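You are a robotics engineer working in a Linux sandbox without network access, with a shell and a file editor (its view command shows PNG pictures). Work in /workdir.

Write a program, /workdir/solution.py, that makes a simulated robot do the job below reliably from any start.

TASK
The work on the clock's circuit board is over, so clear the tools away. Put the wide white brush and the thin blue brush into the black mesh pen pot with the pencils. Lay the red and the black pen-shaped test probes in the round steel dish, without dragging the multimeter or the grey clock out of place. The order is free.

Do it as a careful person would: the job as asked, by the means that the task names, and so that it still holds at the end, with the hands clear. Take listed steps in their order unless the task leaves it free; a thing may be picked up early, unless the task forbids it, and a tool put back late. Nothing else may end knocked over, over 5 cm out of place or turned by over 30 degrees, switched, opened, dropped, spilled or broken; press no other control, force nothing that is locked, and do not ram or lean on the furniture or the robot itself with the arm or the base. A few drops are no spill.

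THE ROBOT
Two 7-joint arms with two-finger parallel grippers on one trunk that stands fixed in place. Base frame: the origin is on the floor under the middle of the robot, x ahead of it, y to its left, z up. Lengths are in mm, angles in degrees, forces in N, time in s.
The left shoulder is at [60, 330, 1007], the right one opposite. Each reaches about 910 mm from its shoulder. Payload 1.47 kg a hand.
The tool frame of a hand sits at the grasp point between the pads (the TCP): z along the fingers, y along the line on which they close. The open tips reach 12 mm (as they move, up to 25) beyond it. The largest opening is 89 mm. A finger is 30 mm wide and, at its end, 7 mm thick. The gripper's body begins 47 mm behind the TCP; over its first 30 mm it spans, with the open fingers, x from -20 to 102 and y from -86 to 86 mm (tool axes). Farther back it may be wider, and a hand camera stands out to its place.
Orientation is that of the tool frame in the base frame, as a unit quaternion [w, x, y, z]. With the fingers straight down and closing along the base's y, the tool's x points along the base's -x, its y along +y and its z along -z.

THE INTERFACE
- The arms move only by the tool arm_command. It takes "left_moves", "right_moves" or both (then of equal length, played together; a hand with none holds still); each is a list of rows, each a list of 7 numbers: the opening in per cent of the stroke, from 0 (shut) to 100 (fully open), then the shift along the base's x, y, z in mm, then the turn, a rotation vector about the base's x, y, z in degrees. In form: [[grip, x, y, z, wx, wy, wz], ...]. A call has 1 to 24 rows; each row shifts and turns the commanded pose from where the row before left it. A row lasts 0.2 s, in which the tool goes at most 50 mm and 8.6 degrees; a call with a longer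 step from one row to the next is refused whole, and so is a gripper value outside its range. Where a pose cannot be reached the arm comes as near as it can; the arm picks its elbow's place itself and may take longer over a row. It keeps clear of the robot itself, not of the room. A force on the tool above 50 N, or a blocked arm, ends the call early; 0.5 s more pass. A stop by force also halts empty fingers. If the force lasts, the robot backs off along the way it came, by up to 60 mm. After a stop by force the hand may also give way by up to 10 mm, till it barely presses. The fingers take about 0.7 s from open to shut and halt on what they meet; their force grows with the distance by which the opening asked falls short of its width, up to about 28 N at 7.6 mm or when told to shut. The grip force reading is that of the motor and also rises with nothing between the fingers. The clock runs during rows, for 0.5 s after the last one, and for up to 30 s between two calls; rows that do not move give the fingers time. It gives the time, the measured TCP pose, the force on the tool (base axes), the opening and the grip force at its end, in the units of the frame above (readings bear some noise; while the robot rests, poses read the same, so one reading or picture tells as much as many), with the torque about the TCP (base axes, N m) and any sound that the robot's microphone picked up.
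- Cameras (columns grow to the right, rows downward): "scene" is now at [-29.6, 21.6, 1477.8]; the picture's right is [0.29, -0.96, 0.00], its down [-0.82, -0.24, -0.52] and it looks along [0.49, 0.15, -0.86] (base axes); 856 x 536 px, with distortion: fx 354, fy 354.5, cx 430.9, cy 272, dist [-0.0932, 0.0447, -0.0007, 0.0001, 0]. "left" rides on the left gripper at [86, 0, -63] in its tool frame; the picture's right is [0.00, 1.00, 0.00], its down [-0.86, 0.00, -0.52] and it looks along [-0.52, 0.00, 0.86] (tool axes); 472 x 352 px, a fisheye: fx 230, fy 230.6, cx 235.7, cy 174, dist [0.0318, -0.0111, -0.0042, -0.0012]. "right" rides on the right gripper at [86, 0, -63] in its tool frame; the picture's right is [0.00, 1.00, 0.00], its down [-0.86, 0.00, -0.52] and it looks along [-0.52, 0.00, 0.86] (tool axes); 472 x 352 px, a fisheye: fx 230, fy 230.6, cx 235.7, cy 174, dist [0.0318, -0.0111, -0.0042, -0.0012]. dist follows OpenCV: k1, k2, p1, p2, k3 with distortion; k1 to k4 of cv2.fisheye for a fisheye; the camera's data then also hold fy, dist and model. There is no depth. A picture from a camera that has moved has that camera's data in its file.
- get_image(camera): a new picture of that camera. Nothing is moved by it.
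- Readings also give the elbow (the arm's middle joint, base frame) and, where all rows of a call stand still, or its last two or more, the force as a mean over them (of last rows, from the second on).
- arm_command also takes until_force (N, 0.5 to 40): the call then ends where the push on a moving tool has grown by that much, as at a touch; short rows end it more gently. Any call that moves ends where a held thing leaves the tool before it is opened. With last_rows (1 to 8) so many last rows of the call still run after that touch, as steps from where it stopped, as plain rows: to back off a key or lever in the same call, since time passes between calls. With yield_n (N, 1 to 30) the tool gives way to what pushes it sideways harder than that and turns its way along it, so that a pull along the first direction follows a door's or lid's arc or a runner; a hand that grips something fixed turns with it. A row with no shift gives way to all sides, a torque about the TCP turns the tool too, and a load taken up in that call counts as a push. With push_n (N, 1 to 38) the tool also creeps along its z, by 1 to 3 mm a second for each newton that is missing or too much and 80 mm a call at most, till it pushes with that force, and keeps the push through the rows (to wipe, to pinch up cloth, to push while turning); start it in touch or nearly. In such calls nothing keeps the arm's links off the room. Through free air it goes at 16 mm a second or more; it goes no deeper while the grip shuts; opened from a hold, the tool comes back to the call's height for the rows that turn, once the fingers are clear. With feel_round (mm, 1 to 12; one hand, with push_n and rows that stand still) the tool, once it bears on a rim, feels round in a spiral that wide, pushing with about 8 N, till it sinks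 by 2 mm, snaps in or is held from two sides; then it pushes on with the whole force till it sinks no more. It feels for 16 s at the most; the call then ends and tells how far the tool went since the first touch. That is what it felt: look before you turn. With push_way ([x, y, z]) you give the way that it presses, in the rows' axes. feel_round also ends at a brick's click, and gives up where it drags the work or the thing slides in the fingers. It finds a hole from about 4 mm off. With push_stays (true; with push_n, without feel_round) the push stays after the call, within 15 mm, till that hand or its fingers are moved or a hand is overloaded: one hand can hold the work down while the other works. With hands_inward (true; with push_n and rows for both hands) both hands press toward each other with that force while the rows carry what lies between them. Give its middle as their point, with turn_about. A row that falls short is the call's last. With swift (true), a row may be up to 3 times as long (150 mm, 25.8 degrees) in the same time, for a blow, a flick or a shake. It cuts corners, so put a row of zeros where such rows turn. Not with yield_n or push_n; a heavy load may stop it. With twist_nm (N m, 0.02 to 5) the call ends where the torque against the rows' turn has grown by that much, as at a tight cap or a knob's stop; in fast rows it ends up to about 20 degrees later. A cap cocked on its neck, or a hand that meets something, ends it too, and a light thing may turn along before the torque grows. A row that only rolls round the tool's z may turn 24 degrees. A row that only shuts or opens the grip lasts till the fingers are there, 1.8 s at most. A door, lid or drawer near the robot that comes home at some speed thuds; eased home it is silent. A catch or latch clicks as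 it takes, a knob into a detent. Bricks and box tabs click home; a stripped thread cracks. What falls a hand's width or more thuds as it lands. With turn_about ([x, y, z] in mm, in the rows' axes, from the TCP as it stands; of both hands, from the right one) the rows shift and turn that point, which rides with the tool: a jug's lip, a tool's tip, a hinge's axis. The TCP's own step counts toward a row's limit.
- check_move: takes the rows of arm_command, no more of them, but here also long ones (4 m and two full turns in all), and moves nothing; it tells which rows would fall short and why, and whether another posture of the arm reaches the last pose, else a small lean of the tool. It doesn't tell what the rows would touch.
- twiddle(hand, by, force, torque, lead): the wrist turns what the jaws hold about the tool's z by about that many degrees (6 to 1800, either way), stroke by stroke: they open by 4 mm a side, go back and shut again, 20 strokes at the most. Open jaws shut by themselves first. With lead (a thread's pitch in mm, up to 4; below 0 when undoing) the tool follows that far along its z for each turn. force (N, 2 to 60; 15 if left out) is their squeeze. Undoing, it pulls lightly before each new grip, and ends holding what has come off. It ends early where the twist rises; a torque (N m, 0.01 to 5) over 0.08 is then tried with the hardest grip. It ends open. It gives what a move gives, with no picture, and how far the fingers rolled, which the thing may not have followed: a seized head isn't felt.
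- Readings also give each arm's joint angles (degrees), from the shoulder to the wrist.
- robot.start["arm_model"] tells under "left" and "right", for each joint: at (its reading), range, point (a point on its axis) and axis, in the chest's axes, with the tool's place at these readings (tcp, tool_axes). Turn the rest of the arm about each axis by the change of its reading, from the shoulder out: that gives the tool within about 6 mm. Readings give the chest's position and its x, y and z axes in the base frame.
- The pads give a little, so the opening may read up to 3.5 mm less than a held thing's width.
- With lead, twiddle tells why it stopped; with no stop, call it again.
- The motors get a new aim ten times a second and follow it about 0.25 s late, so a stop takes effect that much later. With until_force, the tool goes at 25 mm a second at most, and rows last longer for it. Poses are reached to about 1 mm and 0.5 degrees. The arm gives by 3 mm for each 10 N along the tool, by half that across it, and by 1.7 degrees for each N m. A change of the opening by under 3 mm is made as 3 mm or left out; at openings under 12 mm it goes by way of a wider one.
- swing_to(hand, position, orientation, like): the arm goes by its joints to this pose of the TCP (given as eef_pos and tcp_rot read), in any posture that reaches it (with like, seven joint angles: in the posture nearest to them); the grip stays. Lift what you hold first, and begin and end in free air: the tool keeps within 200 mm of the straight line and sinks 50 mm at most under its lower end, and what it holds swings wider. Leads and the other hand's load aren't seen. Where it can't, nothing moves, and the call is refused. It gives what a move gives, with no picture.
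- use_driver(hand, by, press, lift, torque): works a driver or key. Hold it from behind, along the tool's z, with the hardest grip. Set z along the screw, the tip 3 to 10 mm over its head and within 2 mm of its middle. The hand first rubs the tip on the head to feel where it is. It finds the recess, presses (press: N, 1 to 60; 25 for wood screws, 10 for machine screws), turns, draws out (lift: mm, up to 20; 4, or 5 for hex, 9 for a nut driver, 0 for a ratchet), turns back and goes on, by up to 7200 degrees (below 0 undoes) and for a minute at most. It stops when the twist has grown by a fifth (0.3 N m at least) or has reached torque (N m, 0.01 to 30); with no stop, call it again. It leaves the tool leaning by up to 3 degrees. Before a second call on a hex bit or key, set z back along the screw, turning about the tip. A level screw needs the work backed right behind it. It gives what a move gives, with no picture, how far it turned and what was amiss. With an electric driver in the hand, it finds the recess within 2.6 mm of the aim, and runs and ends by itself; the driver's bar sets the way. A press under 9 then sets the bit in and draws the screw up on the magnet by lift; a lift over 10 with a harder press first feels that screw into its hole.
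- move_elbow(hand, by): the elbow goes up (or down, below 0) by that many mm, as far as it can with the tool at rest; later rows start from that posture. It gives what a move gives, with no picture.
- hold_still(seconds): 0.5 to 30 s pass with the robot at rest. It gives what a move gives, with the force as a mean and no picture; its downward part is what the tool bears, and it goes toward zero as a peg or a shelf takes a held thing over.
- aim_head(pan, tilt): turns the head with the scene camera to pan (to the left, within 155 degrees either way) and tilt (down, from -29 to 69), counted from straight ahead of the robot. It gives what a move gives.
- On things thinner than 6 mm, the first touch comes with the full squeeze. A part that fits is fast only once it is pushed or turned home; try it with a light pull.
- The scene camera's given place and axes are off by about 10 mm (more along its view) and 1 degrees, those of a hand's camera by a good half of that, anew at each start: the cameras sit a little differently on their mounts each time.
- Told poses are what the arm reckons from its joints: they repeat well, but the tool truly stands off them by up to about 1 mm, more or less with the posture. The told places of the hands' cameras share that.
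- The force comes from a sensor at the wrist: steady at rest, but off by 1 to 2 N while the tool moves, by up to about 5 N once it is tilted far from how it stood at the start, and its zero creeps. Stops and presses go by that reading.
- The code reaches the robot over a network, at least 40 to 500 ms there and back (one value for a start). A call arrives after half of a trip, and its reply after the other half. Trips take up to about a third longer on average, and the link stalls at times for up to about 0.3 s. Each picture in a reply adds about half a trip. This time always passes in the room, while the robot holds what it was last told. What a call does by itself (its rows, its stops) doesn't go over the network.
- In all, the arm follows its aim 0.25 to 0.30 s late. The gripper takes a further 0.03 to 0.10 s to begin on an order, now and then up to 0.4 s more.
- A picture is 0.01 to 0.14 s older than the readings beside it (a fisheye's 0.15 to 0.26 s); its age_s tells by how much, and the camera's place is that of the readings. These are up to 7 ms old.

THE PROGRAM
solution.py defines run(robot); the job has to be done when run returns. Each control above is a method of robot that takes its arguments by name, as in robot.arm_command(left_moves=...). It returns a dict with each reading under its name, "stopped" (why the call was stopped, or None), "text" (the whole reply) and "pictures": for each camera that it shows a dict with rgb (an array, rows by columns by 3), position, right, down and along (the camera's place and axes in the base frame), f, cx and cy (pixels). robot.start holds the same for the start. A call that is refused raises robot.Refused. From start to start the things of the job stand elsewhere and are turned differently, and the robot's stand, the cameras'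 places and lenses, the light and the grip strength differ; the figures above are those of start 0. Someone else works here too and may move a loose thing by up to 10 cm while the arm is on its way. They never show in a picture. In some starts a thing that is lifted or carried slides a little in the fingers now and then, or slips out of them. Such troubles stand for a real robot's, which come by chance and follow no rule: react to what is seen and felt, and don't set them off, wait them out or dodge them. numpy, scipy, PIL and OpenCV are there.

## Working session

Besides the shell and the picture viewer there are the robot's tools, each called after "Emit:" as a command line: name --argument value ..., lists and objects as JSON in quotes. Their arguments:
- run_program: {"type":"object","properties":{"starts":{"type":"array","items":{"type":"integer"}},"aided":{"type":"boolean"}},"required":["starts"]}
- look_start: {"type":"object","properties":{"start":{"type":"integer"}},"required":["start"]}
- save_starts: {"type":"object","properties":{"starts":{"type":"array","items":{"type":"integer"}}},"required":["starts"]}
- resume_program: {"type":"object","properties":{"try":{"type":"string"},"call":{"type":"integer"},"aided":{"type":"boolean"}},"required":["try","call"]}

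Start 0 reads:
t: 0.0
left_eef_pos: [365.5, 283.6, 1078.4]
left_tcp_rot: [0.0, 0.0, 1.0, 0.0]
left_contact_force: [0.0, 0.0, 0.0]
left_torque: [0.0, 0.0, 0.0]
left_finger_gap: 88.9
left_finger_force: 0.1
left_joint angles: [64.2, -45.1, -36.1, 127.0, -24.6, 91.8, -143.9]
left_elbow: [11.1, 502.9, 1243.9]
right_eef_pos: [319.6, -23.0, 1147.1]
right_tcp_rot: [0.0, 0.0, 1.0, 0.0]
right_contact_force: [0.0, 0.0, 0.0]
right_torque: [0.0, 0.0, 0.0]
right_finger_gap: 88.9
right_finger_force: 0.0
right_joint angles: [44.3, -12.8, 4.6, 100.7, 1.0, 92.1, -131.2]
right_elbow: [47.1, -337.1, 1303.9]
chest position: [-0.1, 0.0, 1007.1]
chest axes: [[1.0, -0.0002, 0.0], [0.0002, 1.0, 0.0], [0.0, 0.0, 1.0]]
head pan, tilt: [16.6, 59.0]
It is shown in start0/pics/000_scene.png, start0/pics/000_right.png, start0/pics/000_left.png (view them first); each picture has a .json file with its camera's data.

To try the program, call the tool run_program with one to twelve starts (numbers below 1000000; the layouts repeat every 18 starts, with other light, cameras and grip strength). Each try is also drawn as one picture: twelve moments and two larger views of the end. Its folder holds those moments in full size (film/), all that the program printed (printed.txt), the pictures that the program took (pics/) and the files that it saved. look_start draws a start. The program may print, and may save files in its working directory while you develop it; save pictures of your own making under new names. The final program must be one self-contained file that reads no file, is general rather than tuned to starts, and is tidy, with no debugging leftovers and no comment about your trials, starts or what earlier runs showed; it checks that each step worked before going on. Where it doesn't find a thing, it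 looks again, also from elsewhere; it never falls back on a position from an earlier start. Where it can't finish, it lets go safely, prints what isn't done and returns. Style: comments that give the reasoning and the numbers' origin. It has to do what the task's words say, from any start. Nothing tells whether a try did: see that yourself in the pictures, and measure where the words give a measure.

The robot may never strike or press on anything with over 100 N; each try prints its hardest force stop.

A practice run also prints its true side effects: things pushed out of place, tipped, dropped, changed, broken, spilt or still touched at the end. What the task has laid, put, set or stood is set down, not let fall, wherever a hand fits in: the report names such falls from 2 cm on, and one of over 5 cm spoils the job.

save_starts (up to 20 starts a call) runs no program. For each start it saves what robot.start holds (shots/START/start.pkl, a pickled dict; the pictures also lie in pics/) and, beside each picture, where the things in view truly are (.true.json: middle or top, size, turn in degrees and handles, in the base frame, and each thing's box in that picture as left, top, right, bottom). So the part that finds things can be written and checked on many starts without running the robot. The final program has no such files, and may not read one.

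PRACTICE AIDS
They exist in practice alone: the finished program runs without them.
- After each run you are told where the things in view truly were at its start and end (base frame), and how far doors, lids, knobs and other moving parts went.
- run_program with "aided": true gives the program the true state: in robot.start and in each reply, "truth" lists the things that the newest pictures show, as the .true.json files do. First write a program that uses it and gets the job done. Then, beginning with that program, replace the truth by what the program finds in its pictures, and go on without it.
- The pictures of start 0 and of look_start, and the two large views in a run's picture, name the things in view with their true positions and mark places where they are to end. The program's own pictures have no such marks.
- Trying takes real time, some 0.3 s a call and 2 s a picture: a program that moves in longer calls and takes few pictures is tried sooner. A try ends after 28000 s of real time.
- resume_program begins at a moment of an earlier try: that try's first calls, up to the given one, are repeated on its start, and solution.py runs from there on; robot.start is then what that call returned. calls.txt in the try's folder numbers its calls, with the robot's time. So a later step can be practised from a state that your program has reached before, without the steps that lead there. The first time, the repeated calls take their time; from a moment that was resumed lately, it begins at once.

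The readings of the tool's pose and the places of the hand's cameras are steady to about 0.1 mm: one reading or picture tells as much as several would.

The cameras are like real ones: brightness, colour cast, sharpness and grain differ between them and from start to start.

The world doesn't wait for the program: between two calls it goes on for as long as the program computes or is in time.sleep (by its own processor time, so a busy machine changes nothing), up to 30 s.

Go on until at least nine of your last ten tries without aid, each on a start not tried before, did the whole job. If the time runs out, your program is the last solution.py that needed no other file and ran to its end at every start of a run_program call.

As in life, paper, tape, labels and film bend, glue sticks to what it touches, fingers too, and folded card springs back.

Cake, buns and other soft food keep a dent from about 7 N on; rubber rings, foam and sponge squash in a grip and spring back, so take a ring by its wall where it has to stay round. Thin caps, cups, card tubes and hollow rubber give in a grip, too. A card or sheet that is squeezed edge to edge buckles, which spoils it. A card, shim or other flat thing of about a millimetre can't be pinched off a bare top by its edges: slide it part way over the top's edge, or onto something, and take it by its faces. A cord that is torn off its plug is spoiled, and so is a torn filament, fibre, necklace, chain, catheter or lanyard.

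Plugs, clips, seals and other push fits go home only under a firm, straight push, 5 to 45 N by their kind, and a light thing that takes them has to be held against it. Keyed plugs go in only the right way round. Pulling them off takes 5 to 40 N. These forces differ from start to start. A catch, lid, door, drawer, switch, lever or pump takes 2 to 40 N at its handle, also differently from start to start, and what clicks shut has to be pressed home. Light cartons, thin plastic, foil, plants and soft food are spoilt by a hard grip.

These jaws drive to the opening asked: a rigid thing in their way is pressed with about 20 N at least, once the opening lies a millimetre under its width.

```bash
cd /workdir; ls -laR . | head -50; cat start0/pics/*.json; python3 -c "import cv2, numpy, scipy; print(cv2.__version__, numpy.__version__, scipy.__version__)"; nproc; free -g
```

```text
.:
total 16
drwxr-xr-x  4 agent agent 4096 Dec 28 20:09 .
drwxr-xr-x 22 root  root  4096 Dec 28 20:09 ..
drwxr-xr-x  2 agent agent 4096 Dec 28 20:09 pics
drwxr-xr-x  3 agent agent 4096 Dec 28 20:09 start0

./pics:
total 8
drwxr-xr-x 2 agent agent 4096 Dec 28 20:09 .
drwxr-xr-x 4 agent agent 4096 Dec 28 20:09 ..

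./start0:
total 12
drwxr-xr-x 3 agent agent 4096 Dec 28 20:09 .
drwxr-xr-x 4 agent agent 4096 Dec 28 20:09 ..
drwxr-xr-x 2 agent agent 4096 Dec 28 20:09 pics

./start0/pics:
total 1292
drwxr-xr-x 2 agent agent   4096 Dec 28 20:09 .
drwxr-xr-x 3 agent agent   4096 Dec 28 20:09 ..
-rw-r--r-- 1 agent agent    272 Jan  1  1970 000_left.json
-rw-r--r-- 1 agent agent 276992 Jan  1  1970 000_left.png
-rw-r--r-- 1 agent agent    270 Jan  1  1970 000_right.json
-rw-r--r-- 1 agent agent 266641 Jan  1  1970 000_right.png
-rw-r--r-- 1 agent agent    274 Jan  1  1970 000_scene.json
-rw-r--r-- 1 agent agent 750319 Jan  1  1970 000_scene.png
{"position": [279.2, 284.8, 1141.5], "right": [0.0015, 1.0, -0.0003], "down": [0.8555, -0.0011, 0.5178], "along": [0.5178, -0.001, -0.8555], "f": 230.0, "cx": 235.7, "cy": 174.0, "fy": 230.6, "dist": [0.0318, -0.0111, -0.0042, -0.0012], "model": "fisheye", "age_s": 0.217}{"position": [233.8, -23.4, 1210.6], "right": [0.0013, 1.0, 0.0003], "down": [0.8553, -0.0013, 0.518], "along": [0.518, -0.0004, -0.8553], "f": 230.0, "cx": 235.7, "cy": 174.0, "fy": 230.6, "dist": [0.0318, -0.0111, -0.0042, -0.0012], "model": "fisheye", "age_s": 0.247}{"position": [-29.6, 21.6, 1477.8], "right": [0.2857, -0.9583, 0.0], "down": [-0.8214, -0.2449, -0.5152], "along": [0.4937, 0.1472, -0.8571], "f": 354.0, "cx": 430.9, "cy": 272.0, "fy": 354.5, "dist": [-0.0932, 0.0447, -0.0007, 0.0001, 0], "model": "radial", "age_s": 0.096}4.12.0 2.3.5 1.16.1
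2
               total        used        free      shared  buff/cache   available
Mem:               3           0           3           0           0           3
Swap:              0           0           0
```

View /workdir/start0/pics/000_scene.png

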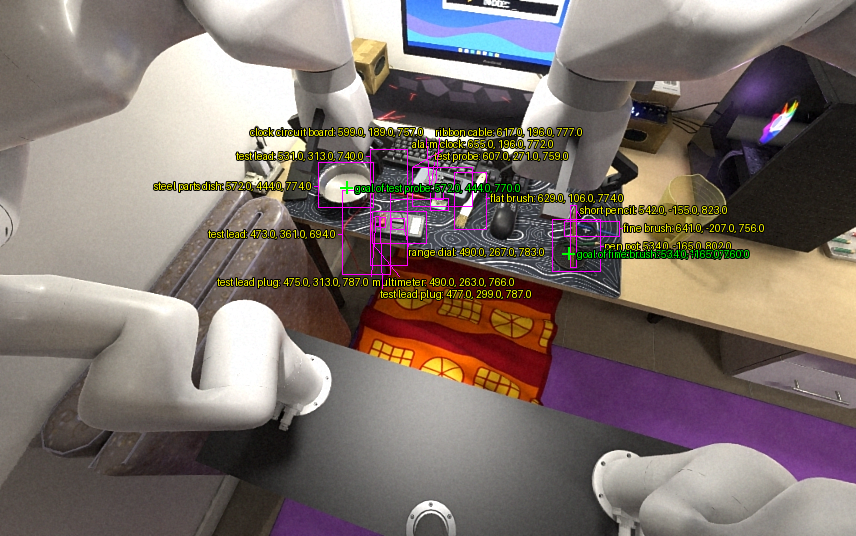

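View /workdir/start0/pics/000_right.png

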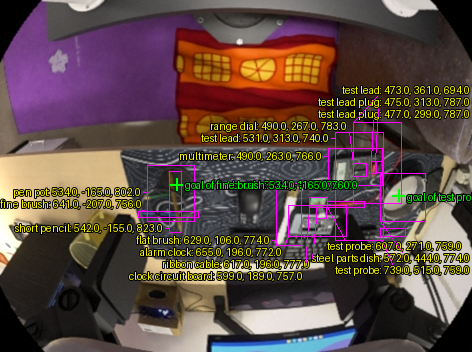

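View /workdir/start0/pics/000_left.png

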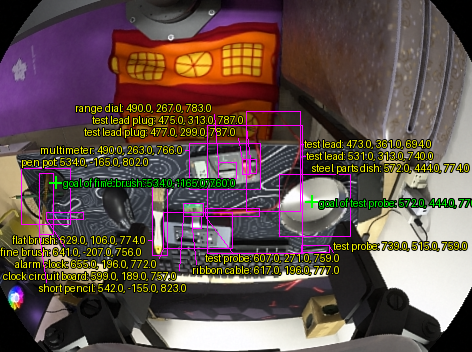

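Emit:
save_starts --starts '[0,1,2,3,4,5,6,7,8,9,10,11,12,13,14,15,16,17]'

```text
shots/0: start.pkl, pics/000_scene.true.json, pics/000_right.true.json, pics/000_left.true.json
shots/1: start.pkl, pics/000_scene.true.json, pics/000_right.true.json, pics/000_left.true.json
shots/2: start.pkl, pics/000_scene.true.json, pics/000_right.true.json, pics/000_left.true.json
shots/3: start.pkl, pics/000_scene.true.json, pics/000_right.true.json, pics/000_left.true.json
shots/4: start.pkl, pics/000_scene.true.json, pics/000_right.true.json, pics/000_left.true.json
shots/5: start.pkl, pics/000_scene.true.json, pics/000_right.true.json, pics/000_left.true.json
shots/6: start.pkl, pics/000_scene.true.json, pics/000_right.true.json, pics/000_left.true.json
shots/7: start.pkl, pics/000_scene.true.json, pics/000_right.true.json, pics/000_left.true.json
shots/8: start.pkl, pics/000_scene.true.json, pics/000_right.true.json, pics/000_left.true.json
shots/9: start.pkl, pics/000_scene.true.json, pics/000_right.true.json, pics/000_left.true.json
shots/10: start.pkl, pics/000_scene.true.json, pics/000_right.true.json, pics/000_left.true.json
shots/11: start.pkl, pics/000_scene.true.json, pics/000_right.true.json, pics/000_left.true.json
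shots/12: start.pkl, pics/000_scene.true.json, pics/000_right.true.json, pics/000_left.true.json
shots/13: start.pkl, pics/000_scene.true.json, pics/000_right.true.json, pics/000_left.true.json
shots/14: start.pkl, pics/000_scene.true.json, pics/000_right.true.json, pics/000_left.true.json
shots/15: start.pkl, pics/000_scene.true.json, pics/000_right.true.json, pics/000_left.true.json
shots/16: start.pkl, pics/000_scene.true.json, pics/000_right.true.json, pics/000_left.true.json
shots/17: start.pkl, pics/000_scene.true.json, pics/000_right.true.json, pics/000_left.true.json
```

```bash
cd /workdir; ls -la shots/0 shots/0/pics; cat shots/0/pics/000_scene.true.json; echo; python3 -c "
import pickle
d=pickle.load(open('shots/0/start.pkl','rb'))
for k,v in d.items():
    if k=='pictures':
        for c,p in v.items():
            print(c,{a:(b if a!='rgb' else b.shape) for a,b in p.items()})
    else: print(k,repr(v))
"
```

```text
shots/0:
total 2336
drwxr-xr-x  3 agent agent    4096 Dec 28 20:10 .
drwxr-xr-x 20 agent agent    4096 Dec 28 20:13 ..
drwxr-xr-x  2 agent agent    4096 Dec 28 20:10 pics
-rw-r--r--  1 agent agent 2378340 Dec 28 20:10 start.pkl

shots/0/pics:
total 1300
drwxr-xr-x 2 agent agent   4096 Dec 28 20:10 .
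drwxr-xr-x 3 agent agent   4096 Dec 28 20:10 ..
-rw-r--r-- 1 agent agent    272 Jan  1  1970 000_left.json
-rw-r--r-- 1 agent agent 264280 Jan  1  1970 000_left.png
-rw-r--r-- 1 agent agent   3070 Jan  1  1970 000_left.true.json
-rw-r--r-- 1 agent agent    270 Jan  1  1970 000_right.json
-rw-r--r-- 1 agent agent 250982 Jan  1  1970 000_right.png
-rw-r--r-- 1 agent agent   3076 Jan  1  1970 000_right.true.json
-rw-r--r-- 1 agent agent    274 Jan  1  1970 000_scene.json
-rw-r--r-- 1 agent agent 776476 Jan  1  1970 000_scene.png
-rw-r--r-- 1 agent agent   3047 Jan  1  1970 000_scene.true.json
{"time_s": 0.0, "things": [{"name": "flat brush", "centre": [629.0, 106.0, 774.0], "size": [178.0, 27.0, 8.0], "yaw": 171.0, "tilt": 12, "foot_top_z": [751.0, 796.0], "box": [454, 172, 486, 229]}, {"name": "pen pot", "centre": [534.0, -165.0, 802.0], "size": [80.0, 80.0, 98.0], "yaw": -149.0, "tilt": 0, "foot_top_z": [753.0, 851.0], "box": [552, 219, 600, 271]}, {"name": "fine brush", "centre": [641.0, -207.0, 756.0], "size": [168.0, 9.0, 6.0], "yaw": 88.0, "tilt": 30, "foot_top_z": [751.0, 761.0], "box": [564, 221, 619, 236]}, {"name": "test probe", "centre": [607.0, 271.0, 759.0], "size": [112.0, 13.0, 13.0], "yaw": -88.0, "tilt": 1, "foot_top_z": [751.0, 767.0], "box": [390, 191, 430, 199]}, {"name": "steel parts dish", "centre": [572.0, 444.0, 774.0], "size": [150.0, 146.0, 42.0], "yaw": -84.0, "tilt": 0, "foot_top_z": [753.0, 795.0], "box": [318, 162, 373, 207]}, {"name": "test probe", "centre": [739.0, 515.0, 759.0], "size": [112.0, 13.0, 13.0], "yaw": 97.0, "tilt": 2, "foot_top_z": [751.0, 767.0]}, {"name": "multimeter", "centre": [490.0, 263.0, 766.0], "size": [68.0, 126.0, 26.0], "yaw": -172.0, "tilt": 0, "foot_top_z": [753.0, 779.0], "box": [372, 211, 426, 243]}, {"name": "alarm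 clock", "centre": [655.0, 196.0, 772.0], "size": [150.0, 70.0, 39.0], "yaw": -95.0, "tilt": 0, "foot_top_z": [753.0, 792.0], "box": [412, 167, 472, 206]}, {"name": "test lead plug", "centre": [477.0, 299.0, 787.0], "size": [21.0, 9.0, 15.0], "yaw": -172.0, "tilt": 0, "foot_top_z": [780.0, 795.0], "box": [380, 217, 385, 227]}, {"name": "test lead plug", "centre": [475.0, 313.0, 787.0], "size": [21.0, 9.0, 15.0], "yaw": -172.0, "tilt": 0, "foot_top_z": [780.0, 795.0], "box": [375, 216, 379, 226]}, {"name": "range dial", "centre": [490.0, 267.0, 783.0], "handles": [[490.0, 267.0, 786.0]], "moves": "turns", "axis": [0.0, 0.0, -1.0], "pivot": [490.0, 267.0, 779.0], "now": 135.0, "shut_open": [0.0, 270.0], "box": [391, 218, 404, 229]}, {"name": "test lead", "centre": [531.0, 313.0, 740.0], "corners": [[746.0, 440.0, 757.0], [747.0, 455.0, 757.0], [437.0, 326.0, 724.0], [447.0, 231.0, 749.0]], "top_z": 791.0, "box": [370, 149, 407, 265]}, {"name": "ribbon cable", "centre": [617.0, 196.0, 777.0], "corners": [[627.0, 187.0, 788.0], [628.0, 204.0, 788.0], [612.0, 204.0, 765.0], [613.0, 187.0, 766.0]], "top_z": 788.0, "own_corners": [[614.0, 204.0, 762.0], [614.0, 187.0, 762.0], [627.0, 187.0, 788.0], [628.0, 204.0, 788.0]], "lies_open": 0.53, "box": [435, 187, 443, 199]}, {"name": "test lead", "centre": [473.0, 361.0, 694.0], "corners": [[601.0, 365.0, 755.0], [445.0, 404.0, 741.0], [436.0, 321.0, 698.0], [605.0, 331.0, 757.0]], "top_z": 791.0, "box": [342, 190, 390, 274]}, {"name": "clock circuit board", "centre": [599.0, 189.0, 757.0], "size": [42.0, 32.0, 8.0], "yaw": -90.0, "tilt": 0, "foot_top_z": [753.0, 761.0], "box": [430, 198, 448, 210]}, {"name": "short pencil", "centre": [542.0, -155.0, 823.0], "size": [8.0, 7.0, 153.0], "yaw": -149.0, "tilt": 34, "foot_top_z": [757.0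, 888.0], "box": [570, 205, 576, 267]}]}
stopped None
text 't: 0.0\nleft_eef_pos: [365.5, 283.6, 1078.4]\nleft_tcp_rot: [0.0, 0.0, 1.0, 0.0]\nleft_contact_force: [0.0, 0.0, 0.0]\nleft_torque: [0.0, 0.0, 0.0]\nleft_finger_gap: 88.9\nleft_finger_force: 0.1\nleft_joint angles: [64.2, -45.1, -36.1, 127.0, -24.6, 91.8, -143.9]\nleft_elbow: [11.1, 502.9, 1243.9]\nright_eef_pos: [319.6, -23.0, 1147.1]\nright_tcp_rot: [0.0, 0.0, 1.0, 0.0]\nright_contact_force: [0.0, 0.0, 0.0]\nright_torque: [0.0, 0.0, 0.0]\nright_finger_gap: 88.9\nright_finger_force: 0.0\nright_joint angles: [44.3, -12.8, 4.6, 100.7, 1.0, 92.1, -131.2]\nright_elbow: [47.1, -337.1, 1303.9]\nchest position: [-0.1, 0.0, 1007.1]\nchest axes: [[1.0, -0.0002, 0.0], [0.0002, 1.0, 0.0], [0.0, 0.0, 1.0]]\nhead pan, tilt: [16.6, 59.0]'
t 0.0
left_eef_pos [365.5, 283.6, 1078.4]
left_tcp_rot [0.0, 0.0, 1.0, 0.0]
left_contact_force [0.0, 0.0, 0.0]
left_torque [0.0, 0.0, 0.0]
left_finger_gap 88.9
left_finger_force 0.1
left_joint angles [64.2, -45.1, -36.1, 127.0, -24.6, 91.8, -143.9]
left_elbow [11.1, 502.9, 1243.9]
right_eef_pos [319.6, -23.0, 1147.1]
right_tcp_rot [0.0, 0.0, 1.0, 0.0]
right_contact_force [0.0, 0.0, 0.0]
right_torque [0.0, 0.0, 0.0]
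right_finger_gap 88.9
right_finger_force 0.0
right_joint angles [44.3, -12.8, 4.6, 100.7, 1.0, 92.1, -131.2]
right_elbow [47.1, -337.1, 1303.9]
chest position [-0.1, 0.0, 1007.1]
chest axes [[1.0, -0.0002, 0.0], [0.0002, 1.0, 0.0], [0.0, 0.0, 1.0]]
head pan, tilt [16.6, 59.0]
scene {'position': array([ -29.6,   21.6, 1477.8]), 'right': array([ 0.2857, -0.9583,  0.    ]), 'down': array([-0.8214, -0.2449, -0.5152]), 'along': array([ 0.4937,  0.1472, -0.8571]), 'f': 354.0, 'cx': 430.9, 'cy': 272.0, 'fy': 354.5, 'dist': array([-0.0932,  0.0447, -0.0007,  0.0001,  0.    ]), 'model': 'radial', 'age_s': 0.096, 'rgb': (536, 856, 3)}
right {'position': array([ 233.8,  -23.4, 1210.6]), 'right': array([1.3e-03, 1.0e+00, 3.0e-04]), 'down': array([ 0.8553, -0.0013,  0.518 ]), 'along': array([ 5.180e-01, -4.000e-04, -8.553e-01]), 'f': 230.0, 'cx': 235.7, 'cy': 174.0, 'fy': 230.6, 'dist': array([ 0.0318, -0.0111, -0.0042, -0.0012]), 'model': 'fisheye', 'age_s': 0.247, 'rgb': (352, 472, 3)}
left {'position': array([ 279.2,  284.8, 1141.5]), 'right': array([ 1.5e-03,  1.0e+00, -3.0e-04]), 'down': array([ 0.8555, -0.0011,  0.5178]), 'along': array([ 0.5178, -0.001 , -0.8555]), 'f': 230.0, 'cx': 235.7, 'cy': 174.0, 'fy': 230.6, 'dist': array([ 0.0318, -0.0111, -0.0042, -0.0012]), 'model': 'fisheye', 'age_s': 0.217, 'rgb': (352, 472, 3)}
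arm_model {'left': {'at': [64.16, -45.05, -36.06, 127.01, -24.6, 91.82, -143.9], 'range': [[-175.0, 175.0], [-116.0, 118.0], [-175.0, 175.0], [-3.0, 181.0], [-175.0, 175.0], [-95.0, 178.0], [-175.0, 175.0]], 'point': [[60.0, 330.0, 0.0], [60.0, 330.0, 0.0], [-30.4, 516.6, 207.0], [10.5, 503.1, 237.0], [304.3, 328.8, 318.3], [304.3, 328.8, 318.3], [365.6, 283.9, 221.3]], 'axis': [[0.0, 0.0, -1.0], [0.9, 0.4359, 0.0], [0.3085, -0.637, -0.7064], [0.5464, 0.7266, -0.4166], [-0.8075, 0.5891, -0.0316], [0.5894, 0.8079, -0.0006], [0.0004, 0.0004, 1.0]], 'slides': [False, False, False, False, False, False, False], 'tcp': [365.6, 283.9, 71.5], 'tool_axes': [[-1.0, 0.0002, 0.0004], [0.0002, 1.0, -0.0004], [-0.0004, -0.0004, -1.0]]}, 'right': {'at': [44.34, -12.8, 4.57, 100.7, 1.02, 92.06, -131.16], 'range': [[-175.0, 175.0], [-116.0, 118.0], [-175.0, 175.0], [-3.0, 181.0], [-175.0, 175.0], [-95.0, 178.0], [-175.0, 175.0]], 'point': [[60.0, -330.0, 0.0], [60.0, -330.0, 0.0], [13.6, -375.4, 285.7], [47.2, -336.7, 297.3], [269.6, -80.2, 387.0], [269.6, -80.2, 387.0], [319.6, -23.0, 290.0]], 'axis': [[0.0, 0.0, 1.0], [-0.6989, 0.7152, 0.0], [-0.1584, -0.1548, 0.9752], [-0.7523, 0.6585, -0.0177], [0.6578, 0.7524, 0.0358], [-0.7529, 0.6582, 0.0001], [-0.0002, -0.0001, -1.0]], 'slides': [False, False, False, False, False, False, False], 'tcp': [319.6, -23.0, 140.2], 'tool_axes': [[-1.0, 0.0, 0.0002], [0.0, 1.0, -0.0001], [-0.0002, -0.0001, -1.0]]}}
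```

View /workdir/shots/0/pics/000_scene.png

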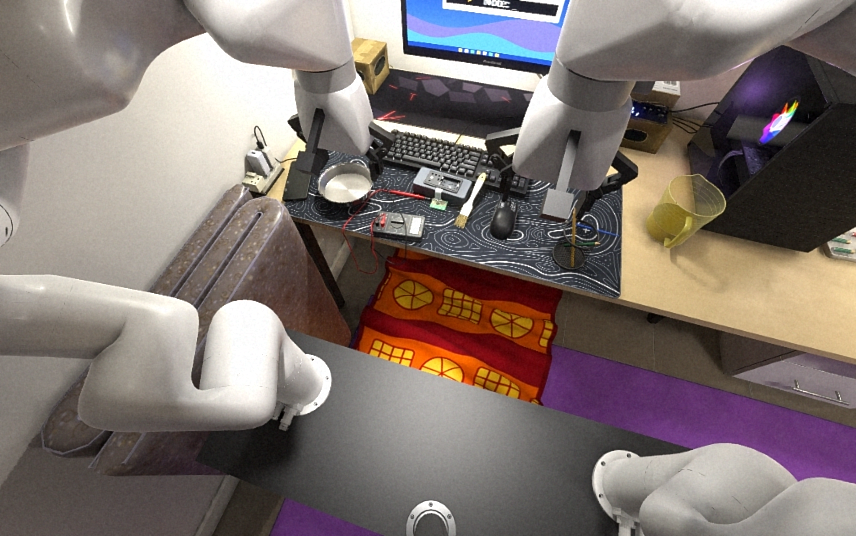

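```bash
cd /workdir; cat > tab.py <<'E'
import json,pickle,sys
for s in range(18):
    th={}
    for c in ['scene','left','right']:
        for t in json.load(open(f'shots/{s}/pics/000_{c}.true.json'))['things']:
            th[(t['name'],tuple(t['centre']))]=t
    d=pickle.load(open(f'shots/{s}/start.pkl','rb'))
    print('== start',s,d['left_eef_pos'],d['right_eef_pos'],d['head pan, tilt'],d['chest position'],d['left_tcp_rot'],d['right_tcp_rot'])
    for k in sorted(th):
        t=th[k]
        if t['name'] in('range dial','test lead plug','ribbon cable','clock circuit board'):continue
        if t['name']=='test lead': continue
        print('  ',t['name'],t['centre'],t.get('size'),t.get('yaw'),t.get('tilt'),t.get('foot_top_z'))
E
python3 tab.py
```

```text
== start 0 [365.5, 283.6, 1078.4] [319.6, -23.0, 1147.1] [16.6, 59.0] [-0.1, 0.0, 1007.1] [0.0, 0.0, 1.0, 0.0] [0.0, 0.0, 1.0, 0.0]
   alarm clock [655.0, 196.0, 772.0] [150.0, 70.0, 39.0] -95.0 0 [753.0, 792.0]
   fine brush [641.0, -207.0, 756.0] [168.0, 9.0, 6.0] 88.0 30 [751.0, 761.0]
   flat brush [629.0, 106.0, 774.0] [178.0, 27.0, 8.0] 171.0 12 [751.0, 796.0]
   multimeter [490.0, 263.0, 766.0] [68.0, 126.0, 26.0] -172.0 0 [753.0, 779.0]
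   pen pot [534.0, -165.0, 802.0] [80.0, 80.0, 98.0] -149.0 0 [753.0, 851.0]
   short pencil [542.0, -155.0, 823.0] [8.0, 7.0, 153.0] -149.0 34 [757.0, 888.0]
   steel parts dish [572.0, 444.0, 774.0] [150.0, 146.0, 42.0] -84.0 0 [753.0, 795.0]
   test probe [607.0, 271.0, 759.0] [112.0, 13.0, 13.0] -88.0 1 [751.0, 767.0]
   test probe [739.0, 515.0, 759.0] [112.0, 13.0, 13.0] 97.0 2 [751.0, 767.0]
== start 1 [350.6, 301.8, 1144.2] [459.8, -52.8, 1102.9] [15.4, 44.1] [-0.0, 0.0, 1007.0] [0.001, 0.0, 1.0, 0.0] [0.0, 0.0, 1.0, 0.0]
   alarm clock [655.0, 196.0, 772.0] [150.0, 70.0, 39.0] -95.0 0 [753.0, 792.0]
   computer mouse [597.0, 11.0, 773.0] [64.0, 124.0, 40.0] -91.0 0 [753.0, 793.0]
   fine brush [589.0, -87.0, 756.0] [168.0, 9.0, 6.0] 0.0 30 [751.0, 761.0]
   flat brush [629.0, 106.0, 774.0] [178.0, 27.0, 8.0] 171.0 12 [751.0, 796.0]
   main mouse button [636.0, 26.0, 775.0] None None None None
   menu mouse button [635.0, -6.0, 775.0] None None None None
   multimeter [500.0, 233.0, 766.0] [68.0, 126.0, 26.0] -16.0 0 [753.0, 779.0]
   pen pot [550.0, -164.0, 802.0] [80.0, 80.0, 98.0] 103.0 0 [753.0, 851.0]
   short pencil [543.0, -153.0, 823.0] [8.0, 7.0, 153.0] 103.0 34 [757.0, 888.0]
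   short pencil [557.0, -175.0, 823.0] [8.0, 7.0, 153.0] 103.0 34 [757.0, 888.0]
   steel parts dish [580.0, 460.0, 774.0] [150.0, 146.0, 42.0] -90.0 0 [753.0, 795.0]
   test probe [607.0, 271.0, 759.0] [112.0, 13.0, 13.0] -88.0 6 [751.0, 767.0]
   test probe [656.0, 350.0, 759.0] [112.0, 13.0, 13.0] -90.0 14 [750.0, 768.0]
== start 2 [415.9, 281.8, 1095.5] [457.2, -71.9, 1144.1] [22.4, 50.5] [0.0, -0.2, 1007.0] [0.0, 0.001, 1.0, 0.0] [0.0, 0.0, 1.0, 0.0]
   alarm clock [605.0, 196.0, 772.0] [150.0, 70.0, 39.0] -95.0 0 [753.0, 792.0]
   fine brush [629.0, -206.0, 756.0] [168.0, 9.0, 6.0] -99.0 30 [751.0, 761.0]
   flat brush [579.0, 106.0, 774.0] [178.0, 27.0, 8.0] 171.0 12 [751.0, 796.0]
   multimeter [443.0, 220.0, 766.0] [68.0, 126.0, 26.0] 7.0 0 [753.0, 779.0]
   pen pot [521.0, -211.0, 802.0] [80.0, 80.0, 98.0] -20.0 0 [753.0, 851.0]
   short pencil [508.0, -211.0, 823.0] [8.0, 7.0, 153.0] -20.0 34 [757.0, 888.0]
   short pencil [534.0, -211.0, 823.0] [8.0, 7.0, 153.0] -20.0 34 [757.0, 888.0]
   steel parts dish [530.0, 460.0, 774.0] [150.0, 146.0, 42.0] -90.0 0 [753.0, 795.0]
   test probe [557.0, 271.0, 759.0] [112.0, 13.0, 13.0] -88.0 1 [751.0, 767.0]
   test probe [673.0, 510.0, 759.0] [112.0, 13.0, 13.0] -69.0 15 [750.0, 768.0]
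== start 3 [330.2, 211.3, 1160.7] [461.8, -28.3, 1076.9] [26.2, 49.1] [-0.0, -0.0, 1006.9] [0.0, 0.0, 1.0, 0.0] [0.0, 0.0, 1.0, 0.0]
   alarm clock [705.0, 196.0, 772.0] [150.0, 70.0, 39.0] -95.0 0 [753.0, 792.0]
   computer mouse [647.0, 11.0, 773.0] [64.0, 124.0, 40.0] -91.0 0 [753.0, 793.0]
   fine brush [552.0, -109.0, 756.0] [168.0, 9.0, 6.0] -90.0 1 [753.0, 759.0]
   flat brush [679.0, 106.0, 774.0] [178.0, 27.0, 8.0] 171.0 12 [751.0, 796.0]
   keypad enter key [768.0, -13.0, 782.0] None None None None
   keypad period key [759.0, 6.0, 782.0] None None None None
   keypad zero key [760.0, 35.0, 782.0] None None None None
   main mouse button [686.0, 26.0, 775.0] None None None None
   menu mouse button [685.0, -6.0, 775.0] None None None None
   multimeter [566.0, 317.0, 766.0] [68.0, 126.0, 26.0] -105.0 0 [753.0, 779.0]
   pen pot [639.0, -107.0, 802.0] [80.0, 80.0, 98.0] -155.0 0 [753.0, 851.0]
   short pencil [630.0, -116.0, 823.0] [8.0, 7.0, 153.0] -155.0 34 [757.0, 888.0]
   short pencil [648.0, -98.0, 823.0] [8.0, 7.0, 153.0] -155.0 34 [757.0, 888.0]
   steel parts dish [630.0, 460.0, 774.0] [150.0, 146.0, 42.0] -90.0 0 [753.0, 796.0]
   test probe [657.0, 271.0, 759.0] [112.0, 13.0, 13.0] -88.0 4 [751.0, 767.0]
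   test probe [705.0, 350.0, 759.0] [112.0, 13.0, 13.0] -90.0 4 [751.0, 767.0]
== start 4 [328.6, 325.8, 1154.7] [387.8, -56.0, 1093.0] [5.0, 40.7] [0.1, -0.1, 1007.2] [0.001, 0.0, 1.0, 0.0] [0.0, 0.0, 1.0, 0.0]
   alarm clock [705.0, 246.0, 772.0] [150.0, 70.0, 39.0] -95.0 0 [753.0, 792.0]
   computer mouse [647.0, 61.0, 773.0] [64.0, 124.0, 40.0] -91.0 0 [753.0, 793.0]
   fine brush [639.0, -35.0, 756.0] [168.0, 9.0, 6.0] 0.0 0 [753.0, 759.0]
   flat brush [679.0, 156.0, 774.0] [178.0, 27.0, 8.0] 171.0 12 [751.0, 796.0]
   menu mouse button [685.0, 44.0, 775.0] None None None None
   multimeter [569.0, 346.0, 766.0] [68.0, 126.0, 26.0] 180.0 0 [753.0, 779.0]
   pen pot [582.0, -135.0, 802.0] [80.0, 80.0, 98.0] 93.0 0 [753.0, 851.0]
   short pencil [577.0, -123.0, 823.0] [8.0, 7.0, 153.0] 93.0 34 [757.0, 888.0]
   short pencil [587.0, -147.0, 823.0] [8.0, 7.0, 153.0] 93.0 34 [757.0, 888.0]
   steel parts dish [630.0, 510.0, 774.0] [150.0, 146.0, 42.0] -90.0 0 [753.0, 795.0]
   test probe [657.0, 321.0, 759.0] [112.0, 13.0, 13.0] -88.0 4 [751.0, 767.0]
   test probe [706.0, 400.0, 759.0] [112.0, 13.0, 13.0] -90.0 10 [750.0, 768.0]
== start 5 [363.4, 378.5, 1093.1] [318.6, -34.4, 1152.6] [19.7, 45.1] [-0.1, 0.1, 1007.0] [0.0, 0.0, 1.0, 0.0] [0.0, 0.0, 1.0, 0.0]
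   alarm clock [655.0, 246.0, 772.0] [150.0, 70.0, 39.0] -95.0 0 [753.0, 792.0]
   fine brush [624.0, -205.0, 756.0] [168.0, 9.0, 6.0] -8.0 30 [751.0, 761.0]
   flat brush [629.0, 156.0, 774.0] [178.0, 27.0, 8.0] 171.0 12 [751.0, 796.0]
   multimeter [510.0, 316.0, 766.0] [68.0, 126.0, 26.0] -1.0 0 [753.0, 779.0]
   pen pot [530.0, -116.0, 802.0] [80.0, 80.0, 98.0] -169.0 0 [753.0, 851.0]
   short pencil [519.0, -123.0, 823.0] [8.0, 7.0, 153.0] -169.0 34 [757.0, 888.0]
   short pencil [541.0, -110.0, 823.0] [8.0, 7.0, 153.0] -169.0 34 [757.0, 888.0]
   steel parts dish [580.0, 510.0, 774.0] [150.0, 146.0, 42.0] -90.0 0 [753.0, 795.0]
   test probe [583.0, 361.0, 760.0] [112.0, 13.0, 13.0] 97.0 2 [752.0, 768.0]
   test probe [755.0, 530.0, 758.0] [112.0, 13.0, 13.0] -174.0 22 [749.0, 768.0]
== start 6 [382.7, 259.5, 1091.7] [391.5, -10.4, 1142.3] [10.7, 41.1] [0.1, 0.3, 1007.1] [0.002, 0.0, 1.0, 0.001] [0.0, 0.0, 1.0, -0.001]
   alarm clock [705.0, 246.0, 772.0] [150.0, 70.0, 39.0] -95.0 0 [753.0, 792.0]
   fine brush [631.0, -25.0, 756.0] [168.0, 9.0, 6.0] -6.0 30 [751.0, 761.0]
   flat brush [679.0, 156.0, 774.0] [178.0, 27.0, 8.0] 171.0 12 [751.0, 796.0]
   multimeter [568.0, 313.0, 766.0] [68.0, 126.0, 26.0] -12.0 0 [753.0, 779.0]
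   pen pot [668.0, -188.0, 802.0] [80.0, 80.0, 98.0] -170.0 0 [753.0, 851.0]
   steel parts dish [630.0, 510.0, 774.0] [150.0, 146.0, 42.0] -90.0 0 [753.0, 795.0]
   test probe [657.0, 321.0, 759.0] [112.0, 13.0, 13.0] -88.0 2 [751.0, 767.0]
   test probe [707.0, 400.0, 758.0] [112.0, 13.0, 13.0] -90.0 22 [749.0, 768.0]
== start 7 [373.8, 271.5, 1104.2] [387.8, -54.3, 1096.9] [16.4, 48.3] [0.1, -0.1, 1007.0] [-0.001, 0.001, 1.0, -0.002] [0.0, 0.0, 1.0, 0.0]
   alarm clock [605.0, 196.0, 772.0] [150.0, 70.0, 39.0] -95.0 0 [753.0, 792.0]
   computer mouse [547.0, 11.0, 773.0] [64.0, 124.0, 40.0] -91.0 0 [753.0, 793.0]
   fine brush [621.0, -137.0, 756.0] [168.0, 9.0, 6.0] -77.0 30 [751.0, 761.0]
   flat brush [579.0, 107.0, 774.0] [178.0, 27.0, 8.0] 171.0 12 [751.0, 796.0]
   menu mouse button [585.0, -6.0, 775.0] None None None None
   multimeter [471.0, 302.0, 766.0] [68.0, 126.0, 26.0] -18.0 0 [753.0, 779.0]
   pen pot [456.0, -245.0, 802.0] [80.0, 80.0, 98.0] 48.0 0 [753.0, 851.0]
   short pencil [451.0, -257.0, 823.0] [8.0, 7.0, 153.0] 48.0 34 [757.0, 888.0]
   short pencil [461.0, -233.0, 823.0] [8.0, 7.0, 153.0] 48.0 34 [757.0, 888.0]
   steel parts dish [530.0, 460.0, 774.0] [150.0, 146.0, 42.0] -90.0 0 [753.0, 795.0]
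   test probe [557.0, 271.0, 759.0] [112.0, 13.0, 13.0] -88.0 6 [751.0, 767.0]
   test probe [606.0, 350.0, 759.0] [112.0, 13.0, 13.0] -89.0 14 [750.0, 768.0]
== start 8 [368.7, 279.1, 1089.3] [536.6, -74.3, 1119.1] [21.8, 58.8] [0.1, -0.1, 1007.0] [0.0, 0.0, 1.0, 0.0] [0.001, 0.0, 1.0, 0.0]
   alarm clock [655.0, 196.0, 772.0] [150.0, 70.0, 39.0] -95.0 0 [753.0, 792.0]
   computer mouse [597.0, 11.0, 773.0] [64.0, 124.0, 40.0] -91.0 0 [753.0, 793.0]
   fine brush [467.0, -143.0, 756.0] [168.0, 9.0, 6.0] 89.0 30 [751.0, 761.0]
   flat brush [629.0, 106.0, 774.0] [178.0, 27.0, 8.0] 171.0 12 [751.0, 796.0]
   main mouse button [636.0, 26.0, 775.0] None None None None
   menu mouse button [635.0, -6.0, 775.0] None None None None
   multimeter [510.0, 299.0, 766.0] [68.0, 126.0, 26.0] -50.0 0 [753.0, 779.0]
   pen pot [535.0, -195.0, 802.0] [80.0, 80.0, 98.0] -12.0 0 [753.0, 851.0]
   short pencil [522.0, -197.0, 823.0] [8.0, 7.0, 153.0] -12.0 34 [757.0, 888.0]
   short pencil [548.0, -193.0, 823.0] [8.0, 7.0, 153.0] -12.0 34 [757.0, 888.0]
   steel parts dish [580.0, 460.0, 774.0] [150.0, 146.0, 42.0] -90.0 1 [753.0, 796.0]
   test probe [607.0, 271.0, 759.0] [112.0, 13.0, 13.0] -88.0 2 [751.0, 767.0]
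   test probe [744.0, 452.0, 758.0] [112.0, 13.0, 13.0] -179.0 22 [749.0, 768.0]
== start 9 [379.3, 265.1, 1140.5] [378.6, -100.3, 1101.2] [1.6, 45.0] [0.1, 0.0, 1006.9] [0.0, 0.001, 1.0, 0.0] [-0.001, 0.001, 1.0, 0.0]
   alarm clock [655.0, 196.0, 772.0] [150.0, 70.0, 39.0] -95.0 0 [753.0, 792.0]
   computer mouse [597.0, 11.0, 773.0] [64.0, 124.0, 40.0] -91.0 0 [753.0, 793.0]
   fine brush [630.0, -171.0, 756.0] [168.0, 9.0, 6.0] -103.0 0 [753.0, 759.0]
   flat brush [629.0, 106.0, 774.0] [178.0, 27.0, 8.0] 171.0 12 [751.0, 796.0]
   menu mouse button [635.0, -6.0, 775.0] None None None None
   multimeter [531.0, 279.0, 766.0] [68.0, 126.0, 26.0] -5.0 0 [753.0, 779.0]
   pen pot [540.0, -181.0, 802.0] [80.0, 80.0, 98.0] 113.0 0 [753.0, 851.0]
   short pencil [531.0, -172.0, 823.0] [8.0, 7.0, 153.0] 113.0 34 [757.0, 888.0]
   short pencil [549.0, -191.0, 823.0] [8.0, 7.0, 153.0] 113.0 34 [757.0, 888.0]
   steel parts dish [544.0, 444.0, 774.0] [150.0, 146.0, 42.0] 9.0 0 [753.0, 795.0]
   test probe [607.0, 271.0, 759.0] [112.0, 13.0, 13.0] -88.0 4 [751.0, 767.0]
   test probe [656.0, 350.0, 759.0] [112.0, 13.0, 13.0] -89.0 17 [749.0, 768.0]
== start 10 [346.2, 306.7, 1131.3] [389.6, -40.5, 1093.4] [27.0, 47.6] [-0.1, -0.0, 1007.0] [-0.001, 0.0, 1.0, 0.001] [0.0, 0.0, 1.0, -0.001]
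   alarm clock [655.0, 246.0, 772.0] [150.0, 70.0, 39.0] -95.0 0 [753.0, 792.0]
   computer mouse [597.0, 61.0, 773.0] [64.0, 124.0, 40.0] -91.0 0 [753.0, 793.0]
   fine brush [490.0, -42.0, 756.0] [168.0, 9.0, 6.0] -91.0 30 [751.0, 761.0]
   flat brush [629.0, 156.0, 774.0] [178.0, 27.0, 8.0] 171.0 12 [751.0, 796.0]
   main mouse button [636.0, 76.0, 775.0] None None None None
   menu mouse button [635.0, 44.0, 775.0] None None None None
   multimeter [513.0, 358.0, 769.0] [68.0, 126.0, 26.0] 89.0 2 [753.0, 785.0]
   pen pot [582.0, -79.0, 802.0] [80.0, 80.0, 98.0] -132.0 0 [753.0, 851.0]
   short pencil [577.0, -91.0, 823.0] [8.0, 7.0, 153.0] -132.0 34 [757.0, 888.0]
   short pencil [587.0, -67.0, 823.0] [8.0, 7.0, 153.0] -132.0 34 [757.0, 888.0]
   steel parts dish [580.0, 510.0, 774.0] [150.0, 146.0, 42.0] -90.0 0 [753.0, 795.0]
   test probe [607.0, 321.0, 759.0] [112.0, 13.0, 13.0] -88.0 4 [751.0, 767.0]
   test probe [730.0, 588.0, 759.0] [112.0, 13.0, 13.0] 103.0 7 [750.0, 767.0]
== start 11 [390.0, 249.2, 1091.6] [386.7, -63.7, 1102.8] [14.9, 44.3] [0.1, -0.1, 1007.0] [0.0, 0.0, 1.0, 0.0] [0.0, 0.0, 1.0, 0.0]
   alarm clock [705.0, 196.0, 772.0] [150.0, 70.0, 39.0] -95.0 0 [753.0, 792.0]
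   computer mouse [647.0, 11.0, 773.0] [64.0, 124.0, 40.0] -91.0 0 [753.0, 793.0]
   fine brush [559.0, -131.0, 756.0] [168.0, 9.0, 6.0] -20.0 30 [751.0, 761.0]
   flat brush [679.0, 106.0, 774.0] [178.0, 27.0, 8.0] 171.0 12 [751.0, 796.0]
   multimeter [540.0, 284.0, 768.0] [68.0, 126.0, 26.0] 158.0 2 [753.0, 783.0]
   pen pot [656.0, -258.0, 802.0] [80.0, 80.0, 98.0] 115.0 0 [753.0, 851.0]
   short pencil [647.0, -249.0, 823.0] [8.0, 7.0, 153.0] 115.0 34 [757.0, 888.0]
   steel parts dish [630.0, 460.0, 774.0] [150.0, 146.0, 42.0] -90.0 0 [753.0, 795.0]
   test probe [657.0, 271.0, 759.0] [112.0, 13.0, 13.0] -88.0 1 [751.0, 767.0]
   test probe [703.0, 350.0, 758.0] [112.0, 13.0, 13.0] -90.0 23 [749.0, 768.0]
== start 12 [380.5, 263.1, 1087.9] [317.9, -42.3, 1152.9] [15.3, 50.0] [0.1, 0.1, 1006.9] [0.0, 0.0, 1.0, 0.0] [0.0, 0.0, 1.0, 0.0]
   alarm clock [655.0, 196.0, 772.0] [150.0, 70.0, 39.0] -95.0 0 [753.0, 792.0]
   fine brush [574.0, -112.0, 756.0] [168.0, 9.0, 6.0] 180.0 30 [751.0, 761.0]
   flat brush [629.0, 107.0, 774.0] [178.0, 27.0, 8.0] 171.0 12 [751.0, 796.0]
   multimeter [512.0, 270.0, 766.0] [68.0, 126.0, 26.0] -20.0 0 [753.0, 779.0]
   pen pot [529.0, -192.0, 802.0] [80.0, 80.0, 98.0] 15.0 0 [753.0, 851.0]
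   short pencil [518.0, -199.0, 823.0] [8.0, 7.0, 153.0] 15.0 34 [757.0, 888.0]
   short pencil [540.0, -185.0, 823.0] [8.0, 7.0, 153.0] 15.0 34 [757.0, 888.0]
   steel parts dish [580.0, 460.0, 774.0] [150.0, 146.0, 42.0] -90.0 0 [753.0, 795.0]
   test probe [607.0, 271.0, 759.0] [112.0, 13.0, 13.0] -88.0 2 [751.0, 767.0]
   test probe [766.0, 501.0, 759.0] [112.0, 13.0, 13.0] 53.0 8 [750.0, 767.0]
== start 13 [302.7, 248.0, 1169.6] [505.1, -84.1, 1102.5] [8.4, 55.4] [0.0, 0.0, 1006.9] [0.0, 0.002, 1.0, 0.001] [0.001, 0.001, 1.0, 0.001]
   alarm clock [705.0, 246.0, 772.0] [150.0, 70.0, 39.0] -95.0 0 [753.0, 792.0]
   computer mouse [647.0, 61.0, 773.0] [64.0, 124.0, 40.0] -91.0 0 [753.0, 793.0]
   fine brush [718.0, -73.0, 756.0] [168.0, 9.0, 6.0] 25.0 30 [751.0, 761.0]
   flat brush [679.0, 156.0, 774.0] [178.0, 27.0, 8.0] 171.0 12 [751.0, 796.0]
   keypad enter key [768.0, 37.0, 782.0] None None None None
   keypad period key [759.0, 56.0, 782.0] None None None None
   keypad zero key [760.0, 85.0, 782.0] None None None None
   main mouse button [686.0, 76.0, 775.0] None None None None
   menu mouse button [685.0, 44.0, 775.0] None None None None
   multimeter [540.0, 336.0, 766.0] [68.0, 126.0, 26.0] -3.0 0 [753.0, 779.0]
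   pen pot [675.0, -200.0, 802.0] [80.0, 80.0, 98.0] -165.0 0 [753.0, 851.0]
   short pencil [664.0, -207.0, 823.0] [8.0, 7.0, 153.0] -165.0 34 [757.0, 888.0]
   short pencil [686.0, -193.0, 823.0] [8.0, 7.0, 153.0] -165.0 34 [757.0, 888.0]
   steel parts dish [630.0, 510.0, 774.0] [150.0, 146.0, 42.0] -90.0 0 [753.0, 795.0]
   test probe [657.0, 321.0, 759.0] [112.0, 13.0, 13.0] -88.0 6 [751.0, 767.0]
   test probe [706.0, 400.0, 759.0] [112.0, 13.0, 13.0] -90.0 13 [750.0, 768.0]
== start 14 [352.0, 300.9, 1093.9] [390.0, -35.5, 1070.6] [15.9, 58.4] [-0.1, -0.1, 1007.2] [0.0, 0.0, 1.0, 0.0] [0.0, 0.0, 1.0, 0.0]
   alarm clock [605.0, 246.0, 772.0] [150.0, 70.0, 39.0] -95.0 0 [753.0, 792.0]
   computer mouse [547.0, 61.0, 773.0] [64.0, 124.0, 40.0] -91.0 0 [753.0, 793.0]
   fine brush [455.0, -115.0, 756.0] [168.0, 9.0, 6.0] 79.0 30 [751.0, 761.0]
   flat brush [579.0, 156.0, 774.0] [178.0, 27.0, 8.0] 171.0 12 [751.0, 796.0]
   main mouse button [586.0, 76.0, 775.0] None None None None
   menu mouse button [585.0, 44.0, 775.0] None None None None
   multimeter [467.0, 276.0, 766.0] [68.0, 126.0, 26.0] 15.0 0 [753.0, 779.0]
   pen pot [623.0, -95.0, 802.0] [80.0, 80.0, 98.0] 140.0 0 [753.0, 851.0]
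   short pencil [611.0, -91.0, 823.0] [8.0, 7.0, 153.0] 140.0 34 [757.0, 888.0]
   short pencil [635.0, -100.0, 823.0] [8.0, 7.0, 153.0] 140.0 34 [757.0, 888.0]
   steel parts dish [530.0, 510.0, 774.0] [150.0, 146.0, 42.0] -90.0 0 [753.0, 795.0]
   test probe [557.0, 321.0, 759.0] [112.0, 13.0, 13.0] -88.0 2 [751.0, 767.0]
   test probe [717.0, 597.0, 758.0] [112.0, 13.0, 13.0] 95.0 22 [749.0, 768.0]
== start 15 [348.3, 304.2, 1163.4] [319.6, -24.9, 1140.0] [22.7, 49.0] [-0.1, 0.1, 1006.9] [0.0, 0.0, 1.0, 0.0] [-0.001, 0.001, 1.0, 0.0]
   alarm clock [605.0, 196.0, 772.0] [150.0, 70.0, 39.0] -95.0 0 [753.0, 792.0]
   computer mouse [547.0, 11.0, 773.0] [64.0, 124.0, 40.0] -91.0 0 [753.0, 793.0]
   fine brush [538.0, -77.0, 756.0] [168.0, 9.0, 6.0] 178.0 30 [751.0, 761.0]
   flat brush [579.0, 106.0, 774.0] [178.0, 27.0, 8.0] 171.0 12 [751.0, 796.0]
   multimeter [434.0, 269.0, 766.0] [68.0, 126.0, 26.0] 178.0 0 [753.0, 779.0]
   pen pot [486.0, -175.0, 802.0] [80.0, 80.0, 98.0] -73.0 0 [753.0, 851.0]
   short pencil [478.0, -165.0, 823.0] [8.0, 7.0, 153.0] -73.0 34 [757.0, 888.0]
   short pencil [494.0, -185.0, 823.0] [8.0, 7.0, 153.0] -73.0 34 [757.0, 888.0]
   steel parts dish [530.0, 460.0, 774.0] [150.0, 146.0, 42.0] -90.0 0 [753.0, 795.0]
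   test probe [557.0, 271.0, 759.0] [112.0, 13.0, 13.0] -88.0 7 [750.0, 767.0]
   test probe [735.0, 510.0, 758.0] [112.0, 13.0, 13.0] -61.0 22 [749.0, 768.0]
== start 16 [390.6, 248.8, 1063.1] [386.8, -63.1, 1095.9] [18.4, 46.8] [-0.0, 0.1, 1007.1] [0.0, 0.0, 1.0, -0.001] [0.001, 0.0, 1.0, 0.0]
   alarm clock [655.0, 196.0, 772.0] [150.0, 70.0, 39.0] -95.0 0 [753.0, 792.0]
   fine brush [480.0, -176.0, 756.0] [168.0, 9.0, 6.0] -87.0 1 [753.0, 759.0]
   flat brush [629.0, 106.0, 774.0] [178.0, 27.0, 8.0] 171.0 12 [751.0, 796.0]
   multimeter [511.0, 303.0, 766.0] [68.0, 126.0, 26.0] 16.0 0 [753.0, 779.0]
   pen pot [585.0, -133.0, 802.0] [80.0, 80.0, 98.0] 60.0 0 [753.0, 851.0]
   short pencil [583.0, -146.0, 823.0] [8.0, 7.0, 153.0] 60.0 34 [757.0, 888.0]
   short pencil [587.0, -120.0, 823.0] [8.0, 7.0, 153.0] 60.0 34 [757.0, 888.0]
   steel parts dish [580.0, 460.0, 774.0] [150.0, 146.0, 42.0] -90.0 0 [753.0, 795.0]
   test probe [607.0, 271.0, 759.0] [112.0, 13.0, 13.0] -88.0 6 [751.0, 767.0]
   test probe [656.0, 350.0, 759.0] [112.0, 13.0, 13.0] -89.0 15 [750.0, 768.0]
== start 17 [401.2, 230.4, 1070.2] [381.5, -88.1, 1077.4] [2.7, 57.1] [0.1, 0.0, 1007.0] [0.0, 0.0, 1.0, 0.0] [0.0, 0.0, 1.0, 0.0]
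   alarm clock [655.0, 196.0, 772.0] [150.0, 70.0, 39.0] -95.0 0 [753.0, 792.0]
   fine brush [506.0, -189.0, 756.0] [168.0, 9.0, 6.0] -81.0 0 [753.0, 759.0]
   flat brush [629.0, 107.0, 774.0] [178.0, 27.0, 8.0] 171.0 12 [751.0, 796.0]
   multimeter [531.0, 279.0, 766.0] [68.0, 126.0, 26.0] -5.0 0 [753.0, 779.0]
   pen pot [600.0, -217.0, 802.0] [80.0, 80.0, 98.0] -143.0 0 [753.0, 851.0]
   short pencil [593.0, -228.0, 823.0] [8.0, 7.0, 153.0] -143.0 34 [757.0, 888.0]
   short pencil [607.0, -206.0, 823.0] [8.0, 7.0, 153.0] -143.0 34 [757.0, 888.0]
   steel parts dish [580.0, 460.0, 774.0] [150.0, 146.0, 42.0] -90.0 0 [753.0, 795.0]
   test probe [607.0, 271.0, 759.0] [112.0, 13.0, 13.0] -88.0 3 [751.0, 767.0]
   test probe [656.0, 350.0, 759.0] [112.0, 13.0, 13.0] -89.0 17 [749.0, 768.0]
```

```bash
cd /workdir; mkdir -p v; cat > mont.py <<'E'
import cv2,numpy as np
for k in range(3):
    ims=[]
    for s in range(k*6,k*6+6):
        im=cv2.imread(f'shots/{s}/pics/000_scene.png')[90:330,230:700]
        im=cv2.resize(im,None,fx=2,fy=2,interpolation=cv2.INTER_CUBIC)
        cv2.putText(im,str(s),(5,30),0,1,(0,255,255),2)
        ims.append(im)
    cv2.imwrite(f'v/m{k}.png',np.vstack([np.hstack(ims[i:i+2]) for i in (0,2,4)]))
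E
python3 mont.py
```

```text
(no output)
```

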